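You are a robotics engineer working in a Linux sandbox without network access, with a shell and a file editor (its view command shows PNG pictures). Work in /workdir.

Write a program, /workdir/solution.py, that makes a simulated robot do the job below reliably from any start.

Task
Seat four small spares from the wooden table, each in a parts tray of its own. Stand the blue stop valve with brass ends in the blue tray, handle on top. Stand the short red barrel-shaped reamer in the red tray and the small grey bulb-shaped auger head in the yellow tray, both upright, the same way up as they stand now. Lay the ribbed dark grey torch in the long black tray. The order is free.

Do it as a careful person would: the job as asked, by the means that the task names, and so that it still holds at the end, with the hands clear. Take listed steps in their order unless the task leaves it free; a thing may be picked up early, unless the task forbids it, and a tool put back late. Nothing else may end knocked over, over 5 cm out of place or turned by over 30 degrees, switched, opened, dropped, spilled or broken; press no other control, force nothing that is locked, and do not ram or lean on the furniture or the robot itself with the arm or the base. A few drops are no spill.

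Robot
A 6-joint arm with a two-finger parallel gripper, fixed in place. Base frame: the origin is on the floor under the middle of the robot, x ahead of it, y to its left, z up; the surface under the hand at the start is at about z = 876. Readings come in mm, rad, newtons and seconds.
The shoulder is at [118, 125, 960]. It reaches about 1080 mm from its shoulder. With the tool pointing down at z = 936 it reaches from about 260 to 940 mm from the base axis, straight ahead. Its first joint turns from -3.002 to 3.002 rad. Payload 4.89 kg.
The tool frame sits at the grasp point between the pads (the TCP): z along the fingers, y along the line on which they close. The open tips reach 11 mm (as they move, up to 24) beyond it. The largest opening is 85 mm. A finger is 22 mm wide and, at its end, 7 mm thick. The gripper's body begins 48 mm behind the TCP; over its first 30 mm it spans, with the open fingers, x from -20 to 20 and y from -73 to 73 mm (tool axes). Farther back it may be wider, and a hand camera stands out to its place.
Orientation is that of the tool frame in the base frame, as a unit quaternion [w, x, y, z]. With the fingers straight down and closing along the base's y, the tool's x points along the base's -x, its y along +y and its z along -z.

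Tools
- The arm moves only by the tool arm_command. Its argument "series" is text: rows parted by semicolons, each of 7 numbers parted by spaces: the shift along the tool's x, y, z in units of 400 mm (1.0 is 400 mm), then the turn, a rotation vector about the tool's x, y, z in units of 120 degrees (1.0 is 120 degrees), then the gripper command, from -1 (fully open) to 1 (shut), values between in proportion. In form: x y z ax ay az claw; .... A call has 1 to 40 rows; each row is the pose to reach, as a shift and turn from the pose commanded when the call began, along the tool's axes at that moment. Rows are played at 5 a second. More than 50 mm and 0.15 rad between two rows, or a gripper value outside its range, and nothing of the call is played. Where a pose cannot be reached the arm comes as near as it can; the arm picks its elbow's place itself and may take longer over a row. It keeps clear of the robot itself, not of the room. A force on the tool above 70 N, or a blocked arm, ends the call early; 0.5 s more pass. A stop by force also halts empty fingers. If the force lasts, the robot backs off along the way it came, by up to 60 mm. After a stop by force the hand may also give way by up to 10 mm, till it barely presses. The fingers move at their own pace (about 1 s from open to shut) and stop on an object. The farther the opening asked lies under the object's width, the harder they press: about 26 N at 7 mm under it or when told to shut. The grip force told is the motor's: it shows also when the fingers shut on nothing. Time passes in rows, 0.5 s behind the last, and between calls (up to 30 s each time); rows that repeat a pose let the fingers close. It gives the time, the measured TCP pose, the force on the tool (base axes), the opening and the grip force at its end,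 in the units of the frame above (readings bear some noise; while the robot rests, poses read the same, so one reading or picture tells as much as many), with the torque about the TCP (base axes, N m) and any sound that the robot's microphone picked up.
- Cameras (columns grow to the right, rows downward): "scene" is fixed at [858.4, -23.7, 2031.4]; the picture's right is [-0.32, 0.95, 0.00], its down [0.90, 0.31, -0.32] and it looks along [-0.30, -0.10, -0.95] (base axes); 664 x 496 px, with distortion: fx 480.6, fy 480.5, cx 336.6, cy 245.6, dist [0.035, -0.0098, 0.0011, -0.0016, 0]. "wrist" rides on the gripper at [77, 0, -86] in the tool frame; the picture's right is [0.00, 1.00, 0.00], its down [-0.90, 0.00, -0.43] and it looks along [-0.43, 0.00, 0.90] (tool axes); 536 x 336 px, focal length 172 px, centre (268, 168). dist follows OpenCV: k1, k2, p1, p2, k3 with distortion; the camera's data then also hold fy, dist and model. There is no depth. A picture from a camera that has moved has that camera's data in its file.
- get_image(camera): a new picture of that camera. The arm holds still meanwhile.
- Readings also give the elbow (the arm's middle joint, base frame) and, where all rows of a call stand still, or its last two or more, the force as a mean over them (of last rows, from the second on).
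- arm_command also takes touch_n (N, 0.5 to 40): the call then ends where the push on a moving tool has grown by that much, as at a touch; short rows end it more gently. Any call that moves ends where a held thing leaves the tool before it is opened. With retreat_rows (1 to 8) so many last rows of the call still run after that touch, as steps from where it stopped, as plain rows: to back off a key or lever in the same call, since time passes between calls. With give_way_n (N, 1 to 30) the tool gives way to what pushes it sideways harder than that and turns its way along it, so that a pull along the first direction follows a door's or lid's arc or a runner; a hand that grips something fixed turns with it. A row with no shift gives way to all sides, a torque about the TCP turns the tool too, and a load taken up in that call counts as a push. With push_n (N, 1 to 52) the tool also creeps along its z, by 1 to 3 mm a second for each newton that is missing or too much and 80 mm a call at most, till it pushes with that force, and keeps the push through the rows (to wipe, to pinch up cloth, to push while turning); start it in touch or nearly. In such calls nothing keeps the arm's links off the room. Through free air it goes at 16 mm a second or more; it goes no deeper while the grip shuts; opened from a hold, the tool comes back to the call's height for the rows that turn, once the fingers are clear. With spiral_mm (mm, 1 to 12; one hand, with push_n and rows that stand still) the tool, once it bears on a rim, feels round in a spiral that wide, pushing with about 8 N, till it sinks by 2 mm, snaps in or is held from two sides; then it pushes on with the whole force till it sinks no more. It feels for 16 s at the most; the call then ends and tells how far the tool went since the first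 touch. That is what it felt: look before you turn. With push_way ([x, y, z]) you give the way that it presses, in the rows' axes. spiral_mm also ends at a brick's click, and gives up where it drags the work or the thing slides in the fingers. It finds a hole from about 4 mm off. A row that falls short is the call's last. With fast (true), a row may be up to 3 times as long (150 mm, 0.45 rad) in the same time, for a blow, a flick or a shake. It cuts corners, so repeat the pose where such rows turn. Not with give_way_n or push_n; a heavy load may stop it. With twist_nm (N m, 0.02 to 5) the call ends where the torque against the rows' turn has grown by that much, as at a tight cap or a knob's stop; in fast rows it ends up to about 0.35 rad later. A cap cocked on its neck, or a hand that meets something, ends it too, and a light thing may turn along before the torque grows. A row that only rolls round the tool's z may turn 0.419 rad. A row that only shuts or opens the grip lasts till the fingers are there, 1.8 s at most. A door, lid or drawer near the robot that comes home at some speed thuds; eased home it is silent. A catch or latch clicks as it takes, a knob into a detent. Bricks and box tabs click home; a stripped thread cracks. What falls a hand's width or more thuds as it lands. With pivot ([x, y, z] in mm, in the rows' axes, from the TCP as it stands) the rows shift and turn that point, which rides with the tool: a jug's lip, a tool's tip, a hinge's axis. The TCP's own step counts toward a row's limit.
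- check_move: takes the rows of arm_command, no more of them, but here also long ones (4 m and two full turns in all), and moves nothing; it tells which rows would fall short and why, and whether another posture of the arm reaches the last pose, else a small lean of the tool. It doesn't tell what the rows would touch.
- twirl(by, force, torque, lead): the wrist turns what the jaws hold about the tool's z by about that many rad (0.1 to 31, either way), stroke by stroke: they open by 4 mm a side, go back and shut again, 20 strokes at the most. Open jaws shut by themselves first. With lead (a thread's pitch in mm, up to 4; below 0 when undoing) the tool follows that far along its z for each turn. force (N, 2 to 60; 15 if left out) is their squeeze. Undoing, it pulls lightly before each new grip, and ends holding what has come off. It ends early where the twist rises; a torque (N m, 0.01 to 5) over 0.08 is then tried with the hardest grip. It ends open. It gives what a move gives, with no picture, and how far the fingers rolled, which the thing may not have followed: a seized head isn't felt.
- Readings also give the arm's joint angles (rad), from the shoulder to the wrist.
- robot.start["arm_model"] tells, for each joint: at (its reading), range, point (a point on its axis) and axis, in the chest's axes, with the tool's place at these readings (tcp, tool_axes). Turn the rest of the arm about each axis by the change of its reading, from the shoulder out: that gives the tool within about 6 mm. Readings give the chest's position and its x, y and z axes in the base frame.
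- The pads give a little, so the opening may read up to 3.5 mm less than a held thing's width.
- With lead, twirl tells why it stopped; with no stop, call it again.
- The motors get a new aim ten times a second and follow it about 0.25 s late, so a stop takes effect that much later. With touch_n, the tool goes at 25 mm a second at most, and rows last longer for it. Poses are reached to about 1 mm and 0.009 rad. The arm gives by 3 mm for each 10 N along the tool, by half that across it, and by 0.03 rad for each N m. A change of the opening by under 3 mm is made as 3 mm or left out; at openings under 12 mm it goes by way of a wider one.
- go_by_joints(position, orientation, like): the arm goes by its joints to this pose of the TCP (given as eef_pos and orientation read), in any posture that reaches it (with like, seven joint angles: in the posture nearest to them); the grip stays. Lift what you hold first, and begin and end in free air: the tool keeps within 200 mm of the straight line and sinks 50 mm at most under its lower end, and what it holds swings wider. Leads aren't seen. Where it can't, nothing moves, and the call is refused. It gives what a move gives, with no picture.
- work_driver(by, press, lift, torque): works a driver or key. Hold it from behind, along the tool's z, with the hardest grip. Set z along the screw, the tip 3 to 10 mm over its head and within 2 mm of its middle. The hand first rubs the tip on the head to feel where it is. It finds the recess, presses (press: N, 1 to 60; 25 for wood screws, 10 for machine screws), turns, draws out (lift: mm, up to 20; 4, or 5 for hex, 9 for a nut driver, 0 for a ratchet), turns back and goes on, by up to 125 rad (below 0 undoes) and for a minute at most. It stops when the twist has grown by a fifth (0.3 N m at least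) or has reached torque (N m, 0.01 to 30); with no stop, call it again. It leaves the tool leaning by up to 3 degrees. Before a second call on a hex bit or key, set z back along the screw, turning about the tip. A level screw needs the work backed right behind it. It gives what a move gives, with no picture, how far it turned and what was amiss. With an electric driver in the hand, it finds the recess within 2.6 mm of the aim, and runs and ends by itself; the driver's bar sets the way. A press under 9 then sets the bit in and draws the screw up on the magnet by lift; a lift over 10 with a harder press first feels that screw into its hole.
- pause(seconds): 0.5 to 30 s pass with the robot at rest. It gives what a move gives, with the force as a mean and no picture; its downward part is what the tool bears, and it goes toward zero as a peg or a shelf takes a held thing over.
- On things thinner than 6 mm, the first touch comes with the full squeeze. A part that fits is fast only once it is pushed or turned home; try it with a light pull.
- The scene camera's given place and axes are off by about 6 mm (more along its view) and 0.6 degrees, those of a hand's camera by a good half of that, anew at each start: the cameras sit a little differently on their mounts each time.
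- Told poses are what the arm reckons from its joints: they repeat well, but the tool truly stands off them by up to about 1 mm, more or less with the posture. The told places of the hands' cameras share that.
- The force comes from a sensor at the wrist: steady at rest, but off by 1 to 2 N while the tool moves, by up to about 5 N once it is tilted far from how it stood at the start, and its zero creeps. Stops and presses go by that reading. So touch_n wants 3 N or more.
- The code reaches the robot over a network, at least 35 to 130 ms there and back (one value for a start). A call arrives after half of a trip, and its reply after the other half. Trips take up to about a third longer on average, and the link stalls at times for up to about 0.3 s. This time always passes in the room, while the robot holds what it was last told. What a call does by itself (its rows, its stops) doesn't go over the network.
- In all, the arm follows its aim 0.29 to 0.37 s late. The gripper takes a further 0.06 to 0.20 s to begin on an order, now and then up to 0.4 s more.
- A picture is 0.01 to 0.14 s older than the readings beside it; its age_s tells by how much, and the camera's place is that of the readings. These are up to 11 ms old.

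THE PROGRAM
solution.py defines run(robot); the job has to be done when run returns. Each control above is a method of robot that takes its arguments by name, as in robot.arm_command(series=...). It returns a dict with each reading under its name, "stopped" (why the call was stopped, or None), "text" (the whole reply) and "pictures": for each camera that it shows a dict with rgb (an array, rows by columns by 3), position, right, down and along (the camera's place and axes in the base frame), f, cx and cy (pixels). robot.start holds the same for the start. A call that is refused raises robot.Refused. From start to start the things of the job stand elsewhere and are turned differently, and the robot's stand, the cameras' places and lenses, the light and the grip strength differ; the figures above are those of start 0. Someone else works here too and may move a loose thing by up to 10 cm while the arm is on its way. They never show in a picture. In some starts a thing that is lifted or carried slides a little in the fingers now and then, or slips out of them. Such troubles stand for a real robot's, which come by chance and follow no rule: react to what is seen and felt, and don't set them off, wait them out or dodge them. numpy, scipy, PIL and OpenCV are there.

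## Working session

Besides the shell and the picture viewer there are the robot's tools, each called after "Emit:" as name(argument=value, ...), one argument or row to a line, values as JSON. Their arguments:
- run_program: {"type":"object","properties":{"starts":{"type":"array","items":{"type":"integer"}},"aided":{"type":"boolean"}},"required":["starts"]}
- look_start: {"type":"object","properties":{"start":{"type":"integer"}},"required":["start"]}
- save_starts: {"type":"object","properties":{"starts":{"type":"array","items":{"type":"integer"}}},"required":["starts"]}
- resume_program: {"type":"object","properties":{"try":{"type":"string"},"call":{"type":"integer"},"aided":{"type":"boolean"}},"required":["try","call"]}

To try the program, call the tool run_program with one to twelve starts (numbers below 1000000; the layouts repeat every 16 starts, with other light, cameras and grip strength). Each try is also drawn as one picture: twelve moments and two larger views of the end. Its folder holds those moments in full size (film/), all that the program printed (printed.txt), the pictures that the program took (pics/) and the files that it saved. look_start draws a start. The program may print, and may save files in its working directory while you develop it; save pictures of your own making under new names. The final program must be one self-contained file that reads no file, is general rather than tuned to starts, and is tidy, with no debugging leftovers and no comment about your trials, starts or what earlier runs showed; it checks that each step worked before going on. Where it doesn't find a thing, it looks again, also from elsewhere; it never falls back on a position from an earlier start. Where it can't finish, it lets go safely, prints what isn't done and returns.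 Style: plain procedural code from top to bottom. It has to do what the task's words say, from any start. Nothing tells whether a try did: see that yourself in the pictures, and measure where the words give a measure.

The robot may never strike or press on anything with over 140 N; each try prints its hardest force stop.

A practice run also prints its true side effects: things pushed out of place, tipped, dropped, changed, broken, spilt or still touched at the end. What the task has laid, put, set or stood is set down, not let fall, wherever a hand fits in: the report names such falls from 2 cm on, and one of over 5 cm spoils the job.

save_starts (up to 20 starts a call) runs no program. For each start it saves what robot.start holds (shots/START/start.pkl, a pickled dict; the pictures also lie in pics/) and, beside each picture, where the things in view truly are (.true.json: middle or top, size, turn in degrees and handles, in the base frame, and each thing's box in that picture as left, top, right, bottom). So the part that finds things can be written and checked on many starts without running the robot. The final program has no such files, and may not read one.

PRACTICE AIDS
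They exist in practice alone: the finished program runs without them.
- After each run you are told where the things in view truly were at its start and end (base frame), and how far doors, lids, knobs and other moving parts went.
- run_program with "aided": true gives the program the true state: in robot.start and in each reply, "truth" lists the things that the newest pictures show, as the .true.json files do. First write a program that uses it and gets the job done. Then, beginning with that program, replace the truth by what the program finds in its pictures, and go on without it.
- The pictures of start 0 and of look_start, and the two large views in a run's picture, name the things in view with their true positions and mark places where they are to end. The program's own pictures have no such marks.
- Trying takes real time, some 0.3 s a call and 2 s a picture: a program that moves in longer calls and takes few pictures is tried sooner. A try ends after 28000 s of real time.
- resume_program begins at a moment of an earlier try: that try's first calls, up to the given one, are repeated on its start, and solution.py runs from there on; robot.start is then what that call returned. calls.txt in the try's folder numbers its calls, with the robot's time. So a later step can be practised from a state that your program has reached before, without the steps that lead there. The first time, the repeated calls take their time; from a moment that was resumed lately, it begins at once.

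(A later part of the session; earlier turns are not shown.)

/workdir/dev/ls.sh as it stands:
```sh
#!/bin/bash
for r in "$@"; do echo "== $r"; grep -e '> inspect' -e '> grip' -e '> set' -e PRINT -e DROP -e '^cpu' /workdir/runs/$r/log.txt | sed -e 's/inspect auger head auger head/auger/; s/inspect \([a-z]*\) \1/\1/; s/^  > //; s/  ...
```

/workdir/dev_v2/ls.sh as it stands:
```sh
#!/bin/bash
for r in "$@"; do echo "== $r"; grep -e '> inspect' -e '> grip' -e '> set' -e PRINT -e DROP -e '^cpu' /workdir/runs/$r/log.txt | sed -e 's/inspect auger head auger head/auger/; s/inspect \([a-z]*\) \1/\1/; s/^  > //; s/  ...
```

Emit:
run_program(
  starts=[9,22,26,27,29,32,34,35,37,39],
  aided=true,
)

```text
start 9: the program ran to its end; ended at 846 s after 330 calls; force stops 0; side effects: spare bulb head was dropped, not set down; blue stop valve was dropped, not set down; blue stop valve was let fall 13 cm into its place; auger head was let fall 12 cm into its place; picture: runs/016_start9/film.png
truly, at the start (base frame, mm): blue stop valve middle [876.0, -66.0, 908.0], turned 79.0 degrees; 25 mm weld cap bin top [420.0, -130.0, 880.0], turned -90.0 degrees; hand reamer middle [911.0, 177.0, 901.0], turned 1.0 degrees; 25 mm weld bend bin top [420.0, 110.0, 880.0], turned -90.0 degrees; auger head middle [688.0, -27.0, 910.0], turned -160.0 degrees; 15 mm brass cap bin top [670.0, -370.0, 880.0], turned -90.0 degrees; inspection torch middle [713.0, -588.0, 895.0], turned -130.0 degrees; black accessory tray top [430.0, -450.0, 912.0], turned -90.0 degrees; twenty-five mm weld cap bin middle [420.0, -130.0, 926.0], turned -90.0 degrees; fifteen mm brass cap bin middle [670.0, -370.0, 926.0], turned -90.0 degrees; black accessory tray middle [430.0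, -450.0, 918.0], turned -90.0 degrees; strap wrench middle [795.0, -121.0, 890.0], turned -94.0 degrees; twenty-five mm weld bend bin middle [420.0, 110.0, 926.0], turned -90.0 degrees; stop valve knob middle [876.0, -66.0, 954.0], turned to 0.0 degrees (shut 0.0, open 90.0)
truly, at the end (base frame, mm): blue stop valve middle [420.0, -125.0, 912.0], turned 112.0 degrees; hand reamer middle [420.0, 103.0, 905.0], turned -88.0 degrees; 25 mm weld bend bin top [418.0, 112.0, 880.0], turned -90.0 degrees; auger head middle [645.0, -125.0, 910.0], turned -161.0 degrees; 15 mm brass cap bin top [670.0, -372.0, 880.0], turned -90.0 degrees; inspection torch middle [431.0, -450.0, 931.0], turned -126.0 degrees; black accessory tray top [430.0, -450.0, 912.0], turned -90.0 degrees; black accessory tray middle [430.0, -450.0, 918.0], turned -90.0 degrees; coiled test lead middle [623.0, -674.0, 878.0]; fifteen mm brass cap bin middle [670.0, -372.0, 926.0], turned -90.0 degrees; battery tester test key middle [627.0, -785.0, 943.0], slid to -0.0 (shut 0.0, open 5.0); stop valve knob middle [420.0, -125.0, 958.0], turned to 0.0 degrees (shut 0.0, open 90.0); drain gun trigger middle [813.0, -635.0, 976.0], slid to -0.0 (shut 0.0, open 5.0); twenty-five mm weld cap bin middle [419.0, -130.0, 926.0], turned -90.0 degrees
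truly, parts that move: stop valve knob turns from 0 (shut) to 90 (open) degrees: 0 at the start, 0 to 0.1 on the way, 0 at the end; pipe wrench hook jaw slides from -18 (shut) to 20 (open) mm: 0 at the start, 0 to 0 on the way, 0 at the end; black listening case right latch turns from 0 (shut) to 170 (open) degrees: 170 at the start, 170 to 170 on the way, 170 at the end; aluminium pipe wrench hook jaw slides from -24 (shut) to 28 (open) mm: 0 at the start, 0 to 0 on the way, 0 at the end; hand tube bender arm turns from 0 (shut) to 170 (open) degrees: 0 at the start, 0 to 0 on the way, 0 at the end; drain gun drum turns from 0 (shut) to 360 (open) degrees: -0 at the start, -0 to -0 on the way, -0 at the end; drain gun trigger slides from 0 (shut) to 5 (open) mm: -0 at the start, -0 to -0 on the way, -0 at the end; battery tester test key slides from 0 (shut) to 5 (open) mm: -0 at the start, -0 to -0 on the way, -0 at the end
auger head: it slipped out of the fingers
auger head: it is no longer where it was seen
auger head: it slipped out of the fingers
auger head: there is no time left
valve: it slipped out of the fingers
valve: it slipped out of the fingers
reamer: it slipped out of the fingers
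torch: it slipped out of the fingers
Not done: auger head

start 22: the program ran to its end; ended at 650 s after 250 calls; force stops 0; side effects: hand lamp was dropped, not set down; spare bulb head was dropped, not set down; spout reamer was dropped, not set down; inspection torch was let fall 13 cm into its place; picture: runs/016_start22/film.png
truly, at the start (base frame, mm): blue stop valve middle [887.0, -19.0, 908.0], turned -127.0 degrees; 25 mm weld cap bin top [420.0, -130.0, 880.0], turned -90.0 degrees; hand reamer middle [872.0, 89.0, 901.0], turned -139.0 degrees; 25 mm weld bend bin top [420.0, 110.0, 880.0], turned -90.0 degrees; auger head middle [582.0, -135.0, 910.0], turned -128.0 degrees; 15 mm brass cap bin top [670.0, -370.0, 880.0], turned -90.0 degrees; inspection torch middle [713.0, -588.0, 895.0], turned -130.0 degrees; black accessory tray top [430.0, -450.0, 912.0], turned -90.0 degrees; twenty-five mm weld cap bin middle [420.0, -130.0, 926.0], turned -90.0 degrees; black accessory tray middle [430.0, -450.0, 918.0], turned -90.0 degrees; fifteen mm brass cap bin middle [670.0, -370.0, 926.0], turned -90.0 degrees; strap wrench middle [795.0, -121.0, 890.0], turned -94.0 degrees
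truly, at the end (base frame, mm): blue stop valve middle [439.0, -78.0, 912.0], turned 140.0 degrees; 25 mm weld cap bin top [415.0, -118.0, 880.0], turned -90.0 degrees; hand reamer middle [419.0, 106.0, 905.0], turned -151.0 degrees; auger head middle [671.0, -368.0, 914.0], turned 86.0 degrees; 15 mm brass cap bin top [670.0, -370.0, 880.0], turned -90.0 degrees; inspection torch middle [445.0, -566.0, 931.0], turned 8.0 degrees; black accessory tray top [430.0, -450.0, 912.0], turned -90.0 degrees; black accessory tray middle [430.0, -450.0, 918.0], turned -90.0 degrees; coiled test lead middle [623.0, -674.0, 878.0]; fifteen mm brass cap bin middle [670.0, -370.0, 926.0], turned -90.0 degrees; battery tester test key middle [627.0, -785.0, 943.0], slid to -0.0 (shut 0.0, open 5.0); drain gun trigger middle [813.0, -635.0, 976.0], slid to -0.0 (shut 0.0, open 5.0)
truly, parts that move: pipe wrench hook jaw slides from -18 (shut) to 20 (open) mm: 0 at the start, 0 to 0 on the way, 0 at the end; stop valve knob turns from 0 (shut) to 90 (open) degrees: 0 at the start, 0 to 5.4 on the way, 0.6 at the end; black listening case right latch turns from 0 (shut) to 170 (open) degrees: 170 at the start, 170 to 170 on the way, 170 at the end; aluminium pipe wrench hook jaw slides from -24 (shut) to 28 (open) mm: 0 at the start, 0 to 0 on the way, 0 at the end; hand tube bender arm turns from 0 (shut) to 170 (open) degrees: 0 at the start, 0 to 0 on the way, 0 at the end; drain gun drum turns from 0 (shut) to 360 (open) degrees: -0 at the start, -0 to -0 on the way, -0 at the end; drain gun trigger slides from 0 (shut) to 5 (open) mm: -0 at the start, -0 to -0 on the way, -0 at the end; battery tester test key slides from 0 (shut) to 5 (open) mm: -0 at the start, -0 to -0 on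 the way, -0 at the end
auger head: it slipped out of the fingers
auger head: it slid in the fingers
valve: it slipped out of the fingers
valve: it touched something on its way down
valve: it touched something on its way down
reamer: it slipped out of the fingers
torch: it slipped out of the fingers
All four parts are seated.

start 26: the program ran to its end; ended at 520 s after 229 calls; force stops 0; side effects: hand lamp was dropped, not set down; inspection torch was let fall 8 cm into its place; picture: runs/016_start26/film.png
truly, at the start (base frame, mm): blue stop valve middle [886.0, -93.0, 908.0], turned 109.0 degrees; 25 mm weld cap bin top [420.0, -130.0, 880.0], turned -90.0 degrees; hand reamer middle [863.0, 54.0, 901.0], turned 88.0 degrees; 25 mm weld bend bin top [420.0, 110.0, 880.0], turned -90.0 degrees; auger head middle [701.0, -97.0, 910.0], turned -25.0 degrees; 15 mm brass cap bin top [670.0, -370.0, 880.0], turned -90.0 degrees; inspection torch middle [713.0, -588.0, 895.0], turned -130.0 degrees; black accessory tray top [430.0, -450.0, 912.0], turned -90.0 degrees; twenty-five mm weld cap bin middle [420.0, -130.0, 926.0], turned -90.0 degrees; fifteen mm brass cap bin middle [670.0, -370.0, 926.0], turned -90.0 degrees; black accessory tray middle [430.0, -450.0, 918.0], turned -90.0 degrees; strap wrench middle [795.0, -121.0, 890.0], turned -94.0 degrees
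truly, at the end (base frame, mm): blue stop valve middle [421.0, -128.0, 912.0], turned -81.0 degrees; hand reamer middle [408.0, 101.0, 905.0], turned 92.0 degrees; 25 mm weld bend bin top [420.0, 110.0, 880.0], turned -90.0 degrees; auger head middle [680.0, -362.0, 914.0], turned 151.0 degrees; 15 mm brass cap bin top [670.0, -370.0, 880.0], turned -90.0 degrees; inspection torch middle [429.0, -449.0, 931.0], turned -127.0 degrees; black accessory tray top [430.0, -450.0, 912.0], turned -90.0 degrees; black accessory tray middle [430.0, -450.0, 918.0], turned -90.0 degrees; coiled test lead middle [623.0, -674.0, 878.0]; fifteen mm brass cap bin middle [670.0, -370.0, 926.0], turned -90.0 degrees; battery tester test key middle [627.0, -785.0, 943.0], slid to -0.0 (shut 0.0, open 5.0); stop valve knob middle [421.0, -128.0, 958.0], turned to 0.5 degrees (shut 0.0, open 90.0); drain gun trigger middle [813.0, -635.0, 976.0], slid to -0.0 (shut 0.0, open 5.0); twenty-five mm weld cap bin middle [420.0, -130.0, 926.0], turned -90.0 degrees
truly, parts that move: stop valve knob turns from 0 (shut) to 90 (open) degrees: -0 at the start, -0 to 0.5 on the way, 0.5 at the end; pipe wrench hook jaw slides from -18 (shut) to 20 (open) mm: 0 at the start, 0 to 0 on the way, 0 at the end; aluminium pipe wrench hook jaw slides from -24 (shut) to 28 (open) mm: 0 at the start, 0 to 0 on the way, 0 at the end; black listening case right latch turns from 0 (shut) to 170 (open) degrees: 170 at the start, 170 to 170 on the way, 170 at the end; hand tube bender arm turns from 0 (shut) to 170 (open) degrees: 0 at the start, 0 to 0 on the way, 0 at the end; drain gun drum turns from 0 (shut) to 360 (open) degrees: -0 at the start, -0 to -0 on the way, -0 at the end; drain gun trigger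 slides from 0 (shut) to 5 (open) mm: -0 at the start, -0 to -0 on the way, -0 at the end; battery tester test key slides from 0 (shut) to 5 (open) mm: -0 at the start, -0 to -0 on the way, -0 at the end
auger head: it slipped out of the fingers
valve: it slipped out of the fingers
reamer: it slipped out of the fingers
torch: it slipped out of the fingers
All four parts are seated.

start 27: the program ran to its end; ended at 672 s after 262 calls; force stops 0; side effects: spare bulb head was dropped, not set down; auger head was let fall 15 cm into its place; picture: runs/016_start27/film.png
truly, at the start (base frame, mm): blue stop valve middle [914.0, -18.0, 908.0], turned -89.0 degrees; 25 mm weld cap bin top [420.0, -130.0, 880.0], turned -90.0 degrees; hand reamer middle [866.0, 247.0, 901.0], turned -1.0 degrees; 25 mm weld bend bin top [420.0, 110.0, 880.0], turned -90.0 degrees; auger head middle [698.0, -31.0, 910.0], turned 46.0 degrees; 15 mm brass cap bin top [670.0, -370.0, 880.0], turned -90.0 degrees; inspection torch middle [713.0, -588.0, 895.0], turned -130.0 degrees; black accessory tray top [430.0, -450.0, 912.0], turned -90.0 degrees; twenty-five mm weld cap bin middle [420.0, -130.0, 926.0], turned -90.0 degrees; twenty-five mm weld bend bin middle [420.0, 110.0, 926.0], turned -90.0 degrees
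truly, at the end (base frame, mm): blue stop valve middle [419.0, -132.0, 912.0], turned -10.0 degrees; 25 mm weld cap bin top [420.0, -130.0, 880.0], turned -90.0 degrees; hand reamer middle [420.0, 102.0, 905.0], turned 22.0 degrees; 25 mm weld bend bin top [421.0, 110.0, 880.0], turned -90.0 degrees; auger head middle [680.0, -364.0, 914.0], turned -90.0 degrees; 15 mm brass cap bin top [670.0, -370.0, 880.0], turned -90.0 degrees; inspection torch middle [427.0, -458.0, 931.0], turned 80.0 degrees; black accessory tray top [432.0, -451.0, 912.0], turned -89.0 degrees; black accessory tray middle [432.0, -451.0, 918.0], turned -89.0 degrees; coiled test lead middle [624.0, -674.0, 878.0]; fifteen mm brass cap bin middle [670.0, -370.0, 926.0], turned -90.0 degrees; battery tester test key middle [627.0, -785.0, 943.0], slid to -0.0 (shut 0.0, open 5.0); stop valve knob middle [419.0, -132.0, 958.0], turned to 0.1 degrees (shut 0.0, open 90.0); twenty-five mm weld cap bin middle [420.0, -130.0, 926.0], turned -90.0 degrees
truly, parts that move: pipe wrench hook jaw slides from -18 (shut) to 20 (open) mm: 0 at the start, 0 to 0 on the way, 0 at the end; drain gun trigger slides from 0 (shut) to 5 (open) mm: -0 at the start, -0 to -0 on the way, -0 at the end; drain gun drum turns from 0 (shut) to 360 (open) degrees: -0 at the start, -0 to -0 on the way, -0 at the end; battery tester test key slides from 0 (shut) to 5 (open) mm: -0 at the start, -0 to -0 on the way, -0 at the end; steel tool box right latch turns from 0 (shut) to 170 (open) degrees: 170 at the start, 170 to 170 on the way, 170 at the end; stop valve knob turns from 0 (shut) to 90 (open) degrees: -0 at the start, -0 to 0.1 on the way, 0.1 at the end; hand tube bender arm turns from 0 (shut) to 170 (open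) degrees: 0 at the start, 0 to 0 on the way, 0 at the end; black listening case right latch turns from 0 (shut) to 170 (open) degrees: 170 at the start, 170 to 170 on the way, 170 at the end
auger head: it slipped out of the fingers
auger head: it is no longer where it was seen
valve: it slipped out of the fingers
reamer: it slipped out of the fingers
reamer: the fingers did not close on it
torch: it slipped out of the fingers
All four parts are seated.

start 29: the program ran to its end; ended at 580 s after 236 calls; force stops 0; side effects: spare bulb head was dropped, not set down; blue stop valve was dropped, not set down; spout reamer was dropped, not set down; hand lamp was dropped, not set down; hand reamer was let fall 9 cm into its place; inspection torch was let fall 7 cm into its place; picture: runs/016_start29/film.png
truly, at the start (base frame, mm): blue stop valve middle [880.0, 43.0, 908.0], turned -83.0 degrees; 25 mm weld cap bin top [420.0, -130.0, 880.0], turned -90.0 degrees; hand reamer middle [972.0, 227.0, 901.0], turned 108.0 degrees; 25 mm weld bend bin top [420.0, 110.0, 880.0], turned -90.0 degrees; auger head middle [559.0, -113.0, 910.0], turned -9.0 degrees; 15 mm brass cap bin top [670.0, -370.0, 880.0], turned -90.0 degrees; inspection torch middle [713.0, -588.0, 895.0], turned -130.0 degrees; black accessory tray top [430.0, -450.0, 912.0], turned -90.0 degrees; twenty-five mm weld bend bin middle [420.0, 110.0, 926.0], turned -90.0 degrees; twenty-five mm weld cap bin middle [420.0, -130.0, 926.0], turned -90.0 degrees; leaflet middle [645.0, 155.0, 876.0], its own corners [[569.0, 32.0, 876.0], [729.0, 38.0, 876.0], [721.0, 278.0, 876.0], [561.0, 272.0, 876.0]], 100% lying open; battery pack middle [492.0, 464.0, 970.0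], turned -114.0 degrees
truly, at the end (base frame, mm): blue stop valve middle [434.0, -128.0, 912.0], turned -49.0 degrees; 25 mm weld cap bin top [434.0, -131.0, 880.0], turned -93.0 degrees; hand reamer middle [419.0, 104.0, 905.0], turned 120.0 degrees; auger head middle [696.0, -385.0, 914.0], turned -15.0 degrees; 15 mm brass cap bin top [670.0, -370.0, 880.0], turned -90.0 degrees; inspection torch middle [431.0, -451.0, 931.0], turned -111.0 degrees; black accessory tray top [430.0, -450.0, 912.0], turned -90.0 degrees; black accessory tray middle [430.0, -450.0, 918.0], turned -90.0 degrees; coiled test lead middle [623.0, -674.0, 878.0]; fifteen mm brass cap bin middle [670.0, -370.0, 926.0], turned -90.0 degrees; battery tester test key middle [627.0, -785.0, 943.0], slid to -0.0 (shut 0.0, open 5.0); stop valve knob middle [434.0, -128.0, 958.0], turned to 0.6 degrees (shut 0.0, open 90.0); drain gun trigger middle [813.0, -635.0, 976.0], slid to -0.0 (shut 0.0, open 5.0); twenty-five mm weld cap bin middle [434.0, -131.0, 926.0], turned -93.0 degrees
truly, parts that move: pipe wrench hook jaw slides from -18 (shut) to 20 (open) mm: 0 at the start, 0 to 0 on the way, 0 at the end; stop valve knob turns from 0 (shut) to 90 (open) degrees: 0 at the start, 0 to 1.2 on the way, 0.6 at the end; drain gun trigger slides from 0 (shut) to 5 (open) mm: -0 at the start, -0 to -0 on the way, -0 at the end; drain gun drum turns from 0 (shut) to 360 (open) degrees: -0 at the start, -0 to -0 on the way, -0 at the end; battery tester test key slides from 0 (shut) to 5 (open) mm: -0 at the start, -0 to -0 on the way, -0 at the end; hand tube bender arm turns from 0 (shut) to 170 (open) degrees: 0 at the start, 0 to 0 on the way, 0 at the end; black listening case right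 latch turns from 0 (shut) to 170 (open) degrees: 170 at the start, 170 to 170 on the way, 170 at the end; aluminium pipe wrench hook jaw slides from -24 (shut) to 28 (open) mm: 0 at the start, 0 to 0 on the way, 0 at the end
auger head: it slipped out of the fingers
auger head: it is no longer where it was seen
auger head: it slid in the fingers
valve: it slipped out of the fingers
valve: it slipped out of the fingers
reamer: it slipped out of the fingers
reamer: it slipped out of the fingers
reamer: it slipped out of the fingers
torch: it slipped out of the fingers
All four parts are seated.

start 32: the program ran to its end; ended at 656 s after 256 calls; force stops 0; side effects: spout reamer tipped; picture: runs/016_start32/film.png
truly, at the start (base frame, mm): blue stop valve middle [915.0, -100.0, 908.0], turned -90.0 degrees; 25 mm weld cap bin top [420.0, -130.0, 880.0], turned -90.0 degrees; hand reamer middle [894.0, 3.0, 901.0], turned -25.0 degrees; 25 mm weld bend bin top [420.0, 110.0, 880.0], turned -90.0 degrees; auger head middle [641.0, -216.0, 910.0], turned 165.0 degrees; 15 mm brass cap bin top [670.0, -370.0, 880.0], turned -90.0 degrees; inspection torch middle [713.0, -588.0, 895.0], turned -130.0 degrees; black accessory tray top [430.0, -450.0, 912.0], turned -90.0 degrees; twenty-five mm weld bend bin middle [420.0, 110.0, 926.0], turned -90.0 degrees; battery pack middle [492.0, 464.0, 970.0], turned -114.0 degrees; leaflet middle [645.0, 155.0, 876.0], its own corners [[569.0, 32.0, 876.0], [729.0, 38.0, 876.0], [721.0, 278.0, 876.0], [561.0, 272.0, 876.0]], 100% lying open; twenty-five mm weld cap bin middle [420.0, -130.0, 926.0], turned -90.0 degrees; cordless deburrer middle [515.0, 516.0, 919.0], turned -114.0 degrees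; cordless deburrer trigger middle [526.0, 540.0, 956.0], slid to -0.0 (shut 0.0, open 5.0); pipe wrench middle [787.0, 149.0, 887.0], turned -82.0 degrees
truly, at the end (base frame, mm): blue stop valve middle [462.0, -108.0, 912.0], turned -54.0 degrees; 25 mm weld cap bin top [420.0, -130.0, 880.0], turned -90.0 degrees; hand reamer middle [352.0, 173.0, 906.0], turned 0.0 degrees; 25 mm weld bend bin top [420.0, 110.0, 880.0], turned -90.0 degrees; auger head middle [669.0, -372.0, 914.0], turned 170.0 degrees; inspection torch middle [434.0, -451.0, 931.0], turned -126.0 degrees; black accessory tray top [430.0, -450.0, 912.0], turned -90.0 degrees; black accessory tray middle [430.0, -450.0, 918.0], turned -90.0 degrees; coiled test lead middle [623.0, -674.0, 878.0]; fifteen mm brass cap bin middle [670.0, -370.0, 926.0], turned -90.0 degrees; battery tester test key middle [627.0, -785.0, 943.0], slid to -0.0 (shut 0.0, open 5.0); drain gun trigger middle [813.0, -635.0, 976.0], slid to -0.0 (shut 0.0, open 5.0); stop valve knob middle [462.0, -108.0, 958.0], turned to 0.6 degrees (shut 0.0, open 90.0); twenty-five mm weld cap bin middle [420.0, -130.0, 926.0], turned -90.0 degrees
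truly, parts that move: cordless deburrer trigger slides from 0 (shut) to 5 (open) mm: -0 at the start, -0 to -0 on the way, -0 at the end; pipe wrench hook jaw slides from -18 (shut) to 20 (open) mm: 0 at the start, 0 to 0 on the way, 0 at the end; drain gun trigger slides from 0 (shut) to 5 (open) mm: -0 at the start, -0 to -0 on the way, -0 at the end; drain gun drum turns from 0 (shut) to 360 (open) degrees: -0 at the start, -0 to -0 on the way, -0 at the end; battery tester test key slides from 0 (shut) to 5 (open) mm: -0 at the start, -0 to -0 on the way, -0 at the end; stop valve knob turns from 0 (shut) to 90 (open) degrees: 0 at the start, 0 to 2.2 on the way, 0.6 at the end; hand tube bender arm turns from 0 (shut) to 170 (open) degrees: 0 at the start, 0 to 0 on the way, 0 at the end; black listening case right latch turns from 0 (shut) to 170 (open) degrees: 170 at the start, 170 to 170 on the way, 170 at the end
valve: it slipped out of the fingers
valve: it slipped out of the fingers
reamer: it slipped out of the fingers
reamer: it slipped out of the fingers
reamer: the fingers did not close on it
reamer: it is no longer where it was seen
reamer: it slipped out of the fingers
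reamer: it or its tray was not found
torch: it slipped out of the fingers
torch: it is no longer where it was seen
Not done: reamer

start 34: the program crashed; ended at 116 s after 50 calls; force stops 0; side effects: spare bulb head tipped; spare bulb head was dropped, not set down; auger head was let fall 14 cm into its place; picture: runs/016_start34/film.png
truly, at the start (base frame, mm): blue stop valve middle [695.0, -125.0, 908.0], turned -101.0 degrees; 25 mm weld cap bin top [420.0, -80.0, 880.0], turned -90.0 degrees; hand reamer middle [871.0, 128.0, 901.0], turned 158.0 degrees; 25 mm weld bend bin top [420.0, 160.0, 880.0], turned -90.0 degrees; auger head middle [560.0, -152.0, 910.0], turned 13.0 degrees; 15 mm brass cap bin top [670.0, -320.0, 880.0], turned -90.0 degrees; inspection torch middle [713.0, -538.0, 895.0], turned -130.0 degrees; black accessory tray top [430.0, -400.0, 912.0], turned -90.0 degrees; black accessory tray middle [430.0, -400.0, 918.0], turned -90.0 degrees
truly, at the end (base frame, mm): blue stop valve middle [695.0, -125.0, 908.0], turned -101.0 degrees; 25 mm weld cap bin top [420.0, -80.0, 880.0], turned -90.0 degrees; hand reamer middle [871.0, 128.0, 901.0], turned 158.0 degrees; 25 mm weld bend bin top [420.0, 160.0, 880.0], turned -90.0 degrees; auger head middle [600.0, -334.0, 896.0], turned -11.0 degrees; 15 mm brass cap bin top [670.0, -320.0, 880.0], turned -90.0 degrees; inspection torch middle [713.0, -538.0, 895.0], turned -130.0 degrees; fifteen mm brass cap bin middle [670.0, -320.0, 926.0], turned -90.0 degrees; stop valve knob middle [695.0, -125.0, 954.0], turned to 0.0 degrees (shut 0.0, open 90.0); black accessory tray middle [430.0, -400.0, 918.0], turned -90.0 degrees; strap wrench middle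 [795.0, -71.0, 890.0], turned -94.0 degrees; drain gun trigger middle [813.0, -585.0, 976.0], slid to -0.0 (shut 0.0, open 5.0); hand tube bender middle [910.0, -247.0, 890.0], turned -102.0 degrees; drain gun drum middle [904.0, -527.0, 981.0], turned to -0.0 degrees (shut 0.0, open 360.0); drain gun middle [964.0, -435.0, 947.0], turned -123.0 degrees; hand tube bender arm middle [956.0, -272.0, 893.0], turned to 0.0 degrees (shut 0.0, open 170.0)
truly, parts that move: stop valve knob turns from 0 (shut) to 90 (open) degrees: 0 at the start, 0 to 0 on the way, 0 at the end; pipe wrench hook jaw slides from -18 (shut) to 20 (open) mm: 0 at the start, 0 to 0 on the way, 0 at the end; black listening case right latch turns from 0 (shut) to 170 (open) degrees: 170 at the start, 170 to 170 on the way, 170 at the end; aluminium pipe wrench hook jaw slides from -24 (shut) to 28 (open) mm: 0 at the start, 0 to 0 on the way, 0 at the end; hand tube bender arm turns from 0 (shut) to 170 (open) degrees: 0 at the start, 0 to 0 on the way, 0 at the end; drain gun drum turns from 0 (shut) to 360 (open) degrees: -0 at the start, -0 to -0 on the way, -0 at the end; drain gun trigger slides from 0 (shut) to 5 (open) mm: -0 at the start, -0 to -0 on the way, -0 at the end; battery tester test key slides from 0 (shut) to 5 (open) mm: -0 at the start, -0 to -0 on the way, -0 at the end
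ne 1143, in pick_up
    travel(world, above)
    ~~~~~~^^^^^^^^^^^^^^
  File "solution.py", line 892, in travel
    move(world, plan_path(world, goal), 35 if world.held else 45)
    ~~~~^^^^^^^^^^^^^^^^^^^^^^^^^^^^^^^^^^^^^^^^^^^^^^^^^^^^^^^^^
  File "solution.py", line 885, in move
    stopped = play(world, rows)
  File "solution.py", line 1363, in play
    return _play(world,rows,**o)
  File "solution.py", line 854, in play
    take_reading(world, world.robot.arm_command(series=series, **options))
                        ~~~~~~~~~~~~~~~~~~~~~~~^^^^^^^^^^^^^^^^^^^^^^^^^^
  File "solution.py", line 1327, in g
    r=getattr(s.r,n)(**k);_N[0]+=1
           ~~~~~~~~~~~~^^
Refused: -1.09412 is not a number from -1 to 1

During handling of the above exception, another exception occurred:

Traceback (most recent call last):
  File "solution.py", line 1342, in run
    try:_run(_R(robot))
        ~~~~^^^^^^^^^^^
  File "solution.py", line 1266, in run
    if not any([seat(world, name) for name in PARTS if world.reply["time"] < TIME_FOR_THE_JOB]):
                ~~~~^^^^^^^^^^^^^
  File "solution.py", line 1367, in seat
    _SE.add(name);return _seat(world,name)
                         ~~~~~^^^^^^^^^^^^
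  File "solution.py", line 1239, in seat
    back_off(world)
    ~~~~~~~~^^^^^^^
  File "solution.py", line 908, in back_off
    if posture(world.arm, goal[None])[0][0] and not play(world, path_rows([world.pose, goal], 15)):
                                                    ~~~~^^^^^^^^^^^^^^^^^^^^^^^^^^^^^^^^^^^^^^^^^^
  File "solution.py", line 1363, in play
    return _play(world,rows,**o)
  File "solution.py", line 854, in play
    take_reading(world, world.robot.arm_command(series=series, **options))
                        ~~~~~~~~~~~~~~~~~~~~~~~^^^^^^^^^^^^^^^^^^^^^^^^^^
  File "solution.py", line 1327, in g
    r=getattr(s.r,n)(**k);_N[0]+=1
Refused: -1.09412 is not a number from -1 to 1

start 35: the program ran to its end; ended at 420 s after 159 calls; force stops 0; side effects: none; picture: runs/016_start35/film.png
truly, at the start (base frame, mm): blue stop valve middle [882.0, 23.0, 908.0], turned 68.0 degrees; 25 mm weld cap bin top [420.0, -130.0, 880.0], turned -90.0 degrees; hand reamer middle [922.0, 146.0, 901.0], turned 1.0 degrees; 25 mm weld bend bin top [420.0, 110.0, 880.0], turned -90.0 degrees; auger head middle [699.0, -153.0, 910.0], turned -174.0 degrees; 15 mm brass cap bin top [670.0, -370.0, 880.0], turned -90.0 degrees; inspection torch middle [713.0, -588.0, 895.0], turned -130.0 degrees; black accessory tray top [430.0, -450.0, 912.0], turned -90.0 degrees; black accessory tray middle [430.0, -450.0, 918.0], turned -90.0 degrees; twenty-five mm weld cap bin middle [420.0, -130.0, 926.0], turned -90.0 degrees
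truly, at the end (base frame, mm): blue stop valve middle [367.0, -166.0, 912.0], turned -56.0 degrees; 25 mm weld cap bin top [407.0, -133.0, 880.0], turned -88.0 degrees; hand reamer middle [429.0, 141.0, 905.0], turned -46.0 degrees; 25 mm weld bend bin top [420.0, 110.0, 880.0], turned -90.0 degrees; auger head middle [670.0, -392.0, 914.0], turned -134.0 degrees; 15 mm brass cap bin top [670.0, -370.0, 880.0], turned -90.0 degrees; inspection torch middle [432.0, -445.0, 931.0], turned -131.0 degrees; black accessory tray top [430.0, -450.0, 912.0], turned -90.0 degrees; black accessory tray middle [430.0, -450.0, 918.0], turned -90.0 degrees; stop valve knob middle [367.0, -166.0, 958.0], turned to 1.2 degrees (shut 0.0, open 90.0); fifteen mm brass cap bin middle [670.0, -370.0, 926.0], turned -90.0 degrees; coiled test lead middle [623.0, -674.0, 878.0]; twenty-five mm weld cap bin middle [407.0, -133.0, 926.0], turned -88.0 degrees; battery tester test key middle [627.0, -785.0, 943.0], slid to -0.0 (shut 0.0, open 5.0)
truly, parts that move: pipe wrench hook jaw slides from -18 (shut) to 20 (open) mm: 0 at the start, 0 to 0 on the way, 0 at the end; stop valve knob turns from 0 (shut) to 90 (open) degrees: -0 at the start, -0 to 1.5 on the way, 1.2 at the end; black listening case right latch turns from 0 (shut) to 170 (open) degrees: 170 at the start, 170 to 170 on the way, 170 at the end; aluminium pipe wrench hook jaw slides from -24 (shut) to 28 (open) mm: 0 at the start, 0 to 0 on the way, 0 at the end; hand tube bender arm turns from 0 (shut) to 170 (open) degrees: 0 at the start, 0 to 0 on the way, 0 at the end; drain gun drum turns from 0 (shut) to 360 (open) degrees: -0 at the start, -0 to -0 on the way, -0 at the end; drain gun trigger slides from 0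 (shut) to 5 (open) mm: -0 at the start, -0 to -0 on the way, -0 at the end; battery tester test key slides from 0 (shut) to 5 (open) mm: -0 at the start, -0 to -0 on the way, -0 at the end
valve: it slipped out of the fingers
valve: it slipped out of the fingers
reamer: it slipped out of the fingers
All four parts are seated.

start 37: the program ran to its end; ended at 576 s after 238 calls; force stops 0; side effects: none; picture: runs/016_start37/film.png
truly, at the start (base frame, mm): blue stop valve middle [908.0, -19.0, 908.0], turned -70.0 degrees; 25 mm weld cap bin top [420.0, -80.0, 880.0], turned -90.0 degrees; hand reamer middle [885.0, 159.0, 901.0], turned 93.0 degrees; 25 mm weld bend bin top [420.0, 160.0, 880.0], turned -90.0 degrees; auger head middle [671.0, 17.0, 910.0], turned 23.0 degrees; 15 mm brass cap bin top [670.0, -320.0, 880.0], turned -90.0 degrees; inspection torch middle [713.0, -538.0, 895.0], turned -130.0 degrees; black accessory tray top [430.0, -400.0, 912.0], turned -90.0 degrees; twenty-five mm weld cap bin middle [420.0, -80.0, 926.0], turned -90.0 degrees; fifteen mm brass cap bin middle [670.0, -320.0, 926.0], turned -90.0 degrees; black accessory tray middle [430.0, -400.0, 918.0], turned -90.0 degrees; strap wrench middle [795.0, -71.0, 890.0], turned -94.0 degrees; twenty-five mm weld bend bin middle [420.0, 160.0, 926.0], turned -90.0 degrees
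truly, at the end (base frame, mm): blue stop valve middle [452.0, -51.0, 912.0], turned -47.0 degrees; 25 mm weld cap bin top [404.0, -84.0, 880.0], turned -85.0 degrees; hand reamer middle [409.0, 154.0, 905.0], turned 108.0 degrees; 25 mm weld bend bin top [420.0, 160.0, 880.0], turned -90.0 degrees; auger head middle [676.0, -308.0, 914.0], turned 77.0 degrees; 15 mm brass cap bin top [670.0, -321.0, 880.0], turned -90.0 degrees; inspection torch middle [425.0, -400.0, 931.0], turned -110.0 degrees; black accessory tray top [430.0, -400.0, 912.0], turned -90.0 degrees; black accessory tray middle [430.0, -400.0, 918.0], turned -90.0 degrees; coiled test lead middle [623.0, -624.0, 878.0]; fifteen mm brass cap bin middle [670.0, -321.0, 926.0], turned -90.0 degrees; battery tester test key middle [627.0, -735.0, 943.0], slid to -0.0 (shut 0.0, open 5.0); drain gun trigger middle [813.0, -585.0, 976.0], slid to -0.0 (shut 0.0, open 5.0); twenty-five mm weld cap bin middle [404.0, -84.0, 926.0], turned -85.0 degrees; battery tester middle [645.0, -790.0, 906.0], turned -98.0 degrees
truly, parts that move: pipe wrench hook jaw slides from -18 (shut) to 20 (open) mm: 0 at the start, 0 to 0 on the way, 0 at the end; drain gun trigger slides from 0 (shut) to 5 (open) mm: -0 at the start, -0 to -0 on the way, -0 at the end; battery tester test key slides from 0 (shut) to 5 (open) mm: -0 at the start, -0 to -0 on the way, -0 at the end; drain gun drum turns from 0 (shut) to 360 (open) degrees: -0 at the start, -0 to -0 on the way, -0 at the end; steel tool box right latch turns from 0 (shut) to 170 (open) degrees: 170 at the start, 170 to 170 on the way, 170 at the end; stop valve knob turns from 0 (shut) to 90 (open) degrees: 0 at the start, 0 to 0.2 on the way, 0 at the end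; hand tube bender arm turns from 0 (shut) to 170 (open) degrees: 0 at the start, 0 to 0 on the way, 0 at the end; black listening case right latch turns from 0 (shut) to 170 (open) degrees: 170 at the start, 170 to 170 on the way, 170 at the end
auger head: it slipped out of the fingers
auger head: it slipped out of the fingers
valve: it slipped out of the fingers
valve: it slipped out of the fingers
reamer: it slipped out of the fingers
torch: it slipped out of the fingers
torch: it slipped out of the fingers
All four parts are seated.

start 39: the program ran to its end; ended at 501 s after 202 calls; force stops 0; side effects: spout reamer was dropped, not set down; hand reamer was let fall 10 cm into its place; picture: runs/016_start39/film.png
truly, at the start (base frame, mm): blue stop valve middle [916.0, 50.0, 908.0], turned 97.0 degrees; 25 mm weld cap bin top [420.0, -80.0, 880.0], turned -90.0 degrees; hand reamer middle [911.0, 165.0, 901.0], turned 16.0 degrees; 25 mm weld bend bin top [420.0, 160.0, 880.0], turned -90.0 degrees; auger head middle [669.0, -109.0, 910.0], turned -160.0 degrees; 15 mm brass cap bin top [670.0, -320.0, 880.0], turned -90.0 degrees; inspection torch middle [713.0, -538.0, 895.0], turned -130.0 degrees; black accessory tray top [430.0, -400.0, 912.0], turned -90.0 degrees; twenty-five mm weld cap bin middle [420.0, -80.0, 926.0], turned -90.0 degrees; black accessory tray middle [430.0, -400.0, 918.0], turned -90.0 degrees; fifteen mm brass cap bin middle [670.0, -320.0, 926.0], turned -90.0 degrees
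truly, at the end (base frame, mm): blue stop valve middle [385.0, -35.0, 912.0], turned -141.0 degrees; 25 mm weld cap bin top [419.0, -80.0, 880.0], turned -90.0 degrees; hand reamer middle [419.0, 140.0, 905.0], turned 86.0 degrees; 25 mm weld bend bin top [420.0, 160.0, 880.0], turned -90.0 degrees; auger head middle [675.0, -315.0, 914.0], turned -41.0 degrees; 15 mm brass cap bin top [670.0, -320.0, 880.0], turned -90.0 degrees; inspection torch middle [440.0, -406.0, 931.0], turned -82.0 degrees; black accessory tray top [430.0, -400.0, 912.0], turned -90.0 degrees; black accessory tray middle [430.0, -400.0, 918.0], turned -90.0 degrees; coiled test lead middle [623.0, -624.0, 878.0]; fifteen mm brass cap bin middle [670.0, -320.0, 926.0], turned -90.0 degrees; battery tester test key middle [627.0, -735.0, 943.0], slid to -0.0 (shut 0.0, open 5.0); drain gun trigger middle [813.0, -585.0, 976.0], slid to -0.0 (shut 0.0, open 5.0)
truly, parts that move: pipe wrench hook jaw slides from -18 (shut) to 20 (open) mm: 0 at the start, 0 to 0 on the way, 0 at the end; stop valve knob turns from 0 (shut) to 90 (open) degrees: -0 at the start, -0 to 1.8 on the way, 1.7 at the end; black listening case right latch turns from 0 (shut) to 170 (open) degrees: 170 at the start, 170 to 170 on the way, 170 at the end; aluminium pipe wrench hook jaw slides from -24 (shut) to 28 (open) mm: 0 at the start, 0 to 0 on the way, 0 at the end; hand tube bender arm turns from 0 (shut) to 170 (open) degrees: 0 at the start, 0 to 0 on the way, 0 at the end; drain gun drum turns from 0 (shut) to 360 (open) degrees: -0 at the start, -0 to -0 on the way, -0 at the end; drain gun trigger slides from 0 (shut) to 5 (open) mm: -0 at the start, -0 to -0 on the way, -0 at the end; steel tool box left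 latch turns from 0 (shut) to 170 (open) degrees: 170 at the start, 170 to 170 on the way, 170 at the end
auger head: it slipped out of the fingers
valve: it slipped out of the fingers
reamer: it slipped out of the fingers
torch: it slipped out of the fingers
All four parts are seated.
```

```bash
cd /workdir; dev/ls.sh 016_start9 016_start22 016_start32 016_start34
```

```text
== 016_start9
auger s0 0.64 at [689 -27 902 ] yaw 0 err [1 -0] z910 t0
grip [690 -30 909] [-62 -20 0 ] space 9 open 59 r True
DROP auger 9 21 [685 -139 1040 ]
PRINT auger: it slipped out of the fingers
auger s1 0.54 at [632 -170 894] yaw 244 err [4 6] z892 t108
auger s1 0.55 at [633 -170 894] yaw 243 err [5 6] z892 t108
grip [633 -168 900] [-117 0 0 ] space 24 open 59 r False
set [644 -151 901] [61 -0 0 ] space 24 state 1 False
auger s1 0.70 at [647 -148 894] yaw 64 err [-2 -6] z892 t107
grip [649 -144 902 ] [-116 45 0] space 16 open 59 r True
PRINT auger: it is no longer where it was seen
auger s1 0.71 at [647 -149 894] yaw 64 err [-1 -7] z892 t107
grip [649 -145 902 ] [-116 45 0] space 12 open 59 r True
set [651 -143 905] [46 -63 0 ] space 15 state 0 False
auger s0 0.73 at [642 -154 902 ] yaw 0 err [1 0] z910 t0
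grip [642 -154 901] [6 0 0 ] space 18 open 59 r True
PRINT auger: it slipped out of the fingers
auger s1 0.58 at [662 -423 898] yaw 260 err [1 6] z896 t108
auger s1 0.51 at [663 -423 898] yaw 260 err [2 6] z896 t108
grip [663 -420 906] [80 -10 0 ] space 18 open 59 r False
set [642 -127 902] [-131 -10 0] space 24 state 1 False
auger s1 0.70 at [647 -126 894] yaw 50 err [-3 -7 ] z892 t107
grip [650 -122 902 ] [-129 45 0 ] space 16 open 59 r True
set [650 -118 904] [49 -63 0] space 16 state 0 False
auger s0 0.76 at [646 -125 902 ] yaw 0 err [1 0 ] z910 t0
PRINT auger: there is no time left
valve s0 0.61 at [876 -65 898 ] yaw 79 err [0 0] z908 t0
grip [876 -65 939 ] [79 0 0] space 18 open 48 r True
DROP valve 17 24 [495 -108 1070 ]
PRINT valve: it slipped out of the fingers
valve s0 0.83 at [560 -115 898 ] yaw 95 err [0 0] z908 t0
valve s0 0.70 at [560 -115 898 ] yaw 95 err [0 0] z908 t0
grip [560 -115 959] [5 0 0 ] space 18 open 70 r True
DROP valve 14 15 [417 -124 1084]
PRINT valve: it slipped out of the fingers
valve s0 0.58 at [412 -112 902 ] yaw 113 err [0 0] z912 t0
valve s0 0.64 at [413 -112 902 ] yaw 108 err [1 0] z912 t0
grip [413 -112 943 ] [-72 0 0 ] space 18 open 48 r True
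set [420 -125 942] [-68 -0 0 ] space 24 state 0 True
valve s0 0.54 at [422 -124 902 ] yaw 112 err [2 0] z912 t0
reamer s0 0.77 at [912 176 901] yaw 0 err [1 -0] z901 t0
grip [912 176 902] [-79 0 0] space 18 open 70 r True
DROP reamer 30 33 [431 95 1065]
PRINT reamer: it slipped out of the fingers
inspect reamer None
  x2
reamer s1 0.63 at [381 167 905] yaw 304 err [-0 -5 ] z906 t90
reamer s1 0.64 at [382 170 905] yaw 311 err [0 -1] z906 t90
grip [385 161 925] [-49 -45 24] space 6 open 60 r True
set [647 120 910] [-96 45 0 ] space 15 state 0 False
reamer s2 0.64 at [647 99 901] yaw 0 err [1 0] z901 t180
grip [646 97 902] [-101 -55 0 ] space 17 open 70 r True
set [645 101 903] [-96 35 -0 ] space 18 state 1 False
reamer s1 0.96 at [641 101 901] yaw 263 err [0 0] z902 t90
grip [641 95 912 ] [83 30 4 ] space 17 open 71 r True
set [646 89 907] [-81 -60 -0 ] space 18 state 0 False
reamer s1 0.49 at [645 106 901] yaw 187 err [0 7] z901 t0
reamer s2 0.52 at [646 98 901] yaw 0 err [1 -0] z901 t0
reamer s0 0.90 at [646 99 901] yaw 0 err [1 -0 ] z901 t0
grip [646 99 902] [-11 0 0 ] space 24 open 70 r True
set [421 101 906] [-49 -0 0 ] space 18 state 0 True
reamer s0 0.62 at [420 103 905] yaw 0 err [0 0] z905 t0
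torch s0 0.74 at [713 -588 895] yaw 230 err [0 -0] z895 t4
grip [708 -589 910] [-129 0 12 ] space 9 open 52 r True
DROP torch 15 19 [441 -457 1040 ]
PRINT torch: it slipped out of the fingers
torch s0 0.83 at [705 -567 895] yaw 233 err [-0 -0] z895 t54
grip [702 -571 902] [-126 -5 0 ] space 16 open 52 r True
set [428 -453 938] [-126 -5 -0 ] space 24 state 0 False
torch s0 0.46 at [439 -453 931] yaw 248 err [8 -3] z931 t54
PRINT Not done: auger
cpu 277.051993205 mem 278
== 016_start22
auger s0 0.65 at [579 -134 902 ] yaw 0 err [-2 0] z910 t0
grip [579 -134 906] [-23 0 0 ] space 12 open 59 r True
DROP auger 8 22 [579 -148 1110 ]
PRINT auger: it slipped out of the fingers
auger s1 0.68 at [671 -92 894] yaw 25 err [-9 -2] z892 t108
auger s1 0.67 at [672 -94 894] yaw 26 err [-8 -4] z892 t108
grip [671 -94 902] [26 -10 0] space 24 open 59 r False
set [644 -100 902 ] [51 -10 -0 ] space 24 state 1 False
auger s1 0.68 at [646 -98 894] yaw 40 err [-8 -7] z892 t108
grip [652 -92 906 ] [-140 45 0 ] space 14 open 59 r True
set [653 -89 907] [51 -63 0 ] space 19 state 0 False
auger s0 0.75 at [644 -102 902] yaw 0 err [-2 -3] z910 t0
grip [644 -101 903] [51 -10 0] space 24 open 59 r True
PRINT auger: it slid in the fingers
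set [670 -371 907] [56 -10 0 ] space 18 state 0 True
auger s0 0.60 at [670 -370 906 ] yaw 0 err [-0 -2] z914 t0
valve s0 0.64 at [886 -21 898 ] yaw 53 err [-0 -2] z908 t0
grip [886 -21 939 ] [53 0 0] space 24 open 48 r True
DROP valve 20 26 [531 -103 1063]
PRINT valve: it slipped out of the fingers
valve s2 0.83 at [640 -120 897] yaw 101 err [-11 -4 ] z897 t98
valve s2 0.80 at [641 -119 897] yaw 100 err [-10 -3] z897 t98
grip [709 -109 906] [-170 35 -8 ] space 14 open 70 r True
set [420 -102 969] [-129 -62 0 ] space 7 state 0 False
PRINT valve: it touched something on its way down
set [420 -102 969] [-129 -62 0 ] space 7 state 0 False
PRINT valve: it touched something on its way down
set [420 -102 969] [-129 -62 0 ] space 7 state 0 False
valve s2 0.61 at [423 -100 901] yaw 326 err [5 9] z901 t97
grip [391 -150 909] [-124 10 -8] space 12 open 70 r False
set [671 -21 905] [64 10 0] space 24 state 2 False
valve s2 0.81 at [646 -74 897] yaw 154 err [-4 -11] z897 t98
grip [677 -12 904 ] [-116 35 -4] space 14 open 70 r True
set [426 -92 970] [-128 -62 0 ] space 8 state 0 False
valve s0 0.59 at [439 -76 902 ] yaw 140 err [0 1] z912 t0
reamer s0 0.80 at [872 89 901] yaw 0 err [0 0] z901 t0
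grip [872 89 902] [-134 0 0 ] space 18 open 70 r True
DROP reamer 20 26 [517 105 1028]
PRINT reamer: it slipped out of the fingers
reamer s0 0.86 at [570 93 901] yaw 0 err [0 -0] z901 t0
reamer s0 0.87 at [570 94 901] yaw 0 err [0 0] z901 t0
grip [570 94 903] [-0 -10 0 ] space 6 open 70 r True
set [420 106 908 ] [-5 -10 0 ] space 24 state 0 True
reamer s0 0.65 at [416 105 905] yaw 0 err [-2 -1 ] z905 t0
torch s0 0.75 at [712 -590 895] yaw 230 err [-1 -2] z895 t4
grip [710 -592 903] [50 -10 0 ] space 24 open 52 r True
DROP torch 13 22 [501 -478 1070 ]
PRINT torch: it slipped out of the fingers
torch s0 0.42 at [469 -571 931] yaw 1 err [24 -5] z931 t90
torch s0 0.48 at [381 -576 931] yaw 188 err [-63 -10] z931 t90
torch s0 0.43 at [450 -577 931] yaw 1 err [5 -11] z931 t90
torch s0 0.51 at [444 -569 931] yaw 8 err [-0 -3] z931 t90
PRINT All four parts are seated.
cpu 226.332545969 mem 298
== 016_start32
auger s0 0.63 at [641 -215 902 ] yaw 0 err [0 0] z910 t0
grip [641 -214 903] [111 -10 0 ] space 17 open 59 r True
set [668 -371 908] [116 -10 0 ] space 18 state 0 True
auger s0 0.62 at [669 -371 906 ] yaw 0 err [0 0] z914 t0
valve s0 0.62 at [915 -98 898 ] yaw 90 err [0 1] z908 t0
grip [915 -98 939 ] [90 0 0] space 24 open 48 r True
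DROP valve 9 24 [685 -73 1058]
PRINT valve: it slipped out of the fingers
valve s1 0.68 at [755 -74 898 ] yaw 93 err [-7 1] z904 t61
grip [799 -72 943] [-177 10 0 ] space 18 open 70 r True
PRINT valve: it slipped out of the fingers
valve s2 0.77 at [664 -45 897] yaw 127 err [-7 -5] z897 t98
valve s2 0.80 at [664 -45 897] yaw 125 err [-7 -5] z897 t98
grip [721 -5 901] [-144 35 0 ] space 12 open 70 r True
set [452 -114 970 ] [-143 -62 0 ] space 8 state 0 False
valve s0 0.58 at [462 -108 902 ] yaw 127 err [0 -0] z912 t0
reamer s0 0.86 at [894 2 901] yaw 0 err [0 -0] z901 t0
grip [894 2 902] [-149 0 0 ] space 24 open 70 r True
DROP reamer 23 27 [470 85 1027]
PRINT reamer: it slipped out of the fingers
reamer s1 0.66 at [484 81 905] yaw 183 err [0 0] z907 t90
grip [479 86 919] [2 25 -24 ] space 18 open 71 r True
PRINT reamer: it slipped out of the fingers
reamer s1 0.55 at [497 42 905] yaw 90 err [51 -0 ] z907 t90
inspect reamer None
  x3
reamer s1 0.64 at [447 41 905] yaw -3 err [1 -0] z907 t90
reamer s1 0.73 at [446 43 905] yaw 0 err [0 1] z907 t90
grip [442 46 918] [-90 15 18] space 12 open 70 r False
PRINT reamer: the fingers did not close on it
reamer s1 0.75 at [444 32 905] yaw -3 err [-0 -9] z907 t90
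grip [442 34 915] [-92 10 12 ] space 6 open 70 r False
PRINT reamer: it is no longer where it was seen
reamer s1 0.82 at [444 34 905] yaw -4 err [-0 -7] z907 t90
grip [443 36 913] [-94 10 8] space 8 open 70 r False
PRINT reamer: it slipped out of the fingers
reamer s1 0.54 at [353 41 905] yaw 89 err [1 -131] z906 t90
reamer s1 0.53 at [355 154 905] yaw 184 err [3 -19 ] z906 t90
PRINT reamer: it or its tray was not found
torch s0 0.80 at [713 -587 895] yaw 230 err [0 0] z895 t4
grip [711 -590 902] [-129 5 0 ] space 24 open 52 r True
DROP torch 12 21 [515 -484 1070 ]
PRINT torch: it slipped out of the fingers
torch s0 0.52 at [408 -347 931] yaw 224 err [0 0] z931 t176
torch s0 0.50 at [408 -348 931] yaw 222 err [0 -0] z931 t176
grip [406 -354 943] [-137 -5 -12 ] space 17 open 52 r True
PRINT torch: it is no longer where it was seen
torch s0 0.47 at [414 -353 931] yaw 234 err [6 -5] z931 t176
grip [413 -358 941] [-125 -5 -8 ] space 16 open 52 r True
set [428 -454 942] [-126 -5 -0 ] space 24 state 0 True
torch s0 0.50 at [434 -450 931] yaw 235 err [0 0] z931 t162
PRINT Not done: reamer
cpu 264.438311036 mem 278
== 016_start34
auger s0 0.61 at [558 -152 902 ] yaw 0 err [-1 -0] z910 t0
grip [564 -149 909] [24 -35 0 ] space 12 open 59 r True
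DROP auger 9 16 [611 -257 1040 ]
PRINT auger: it slipped out of the fingers
auger s1 0.55 at [596 -328 898] yaw 271 err [-3 5] z896 t108
auger s1 0.63 at [597 -329 898] yaw 271 err [-2 4] z896 t108
grip [601 -336 904] [1 -25 -4 ] space 9 open 89 r False
PRINT auger: -1.09412 is not a number from -1 to 1
cpu 65.547110199 mem 276
```

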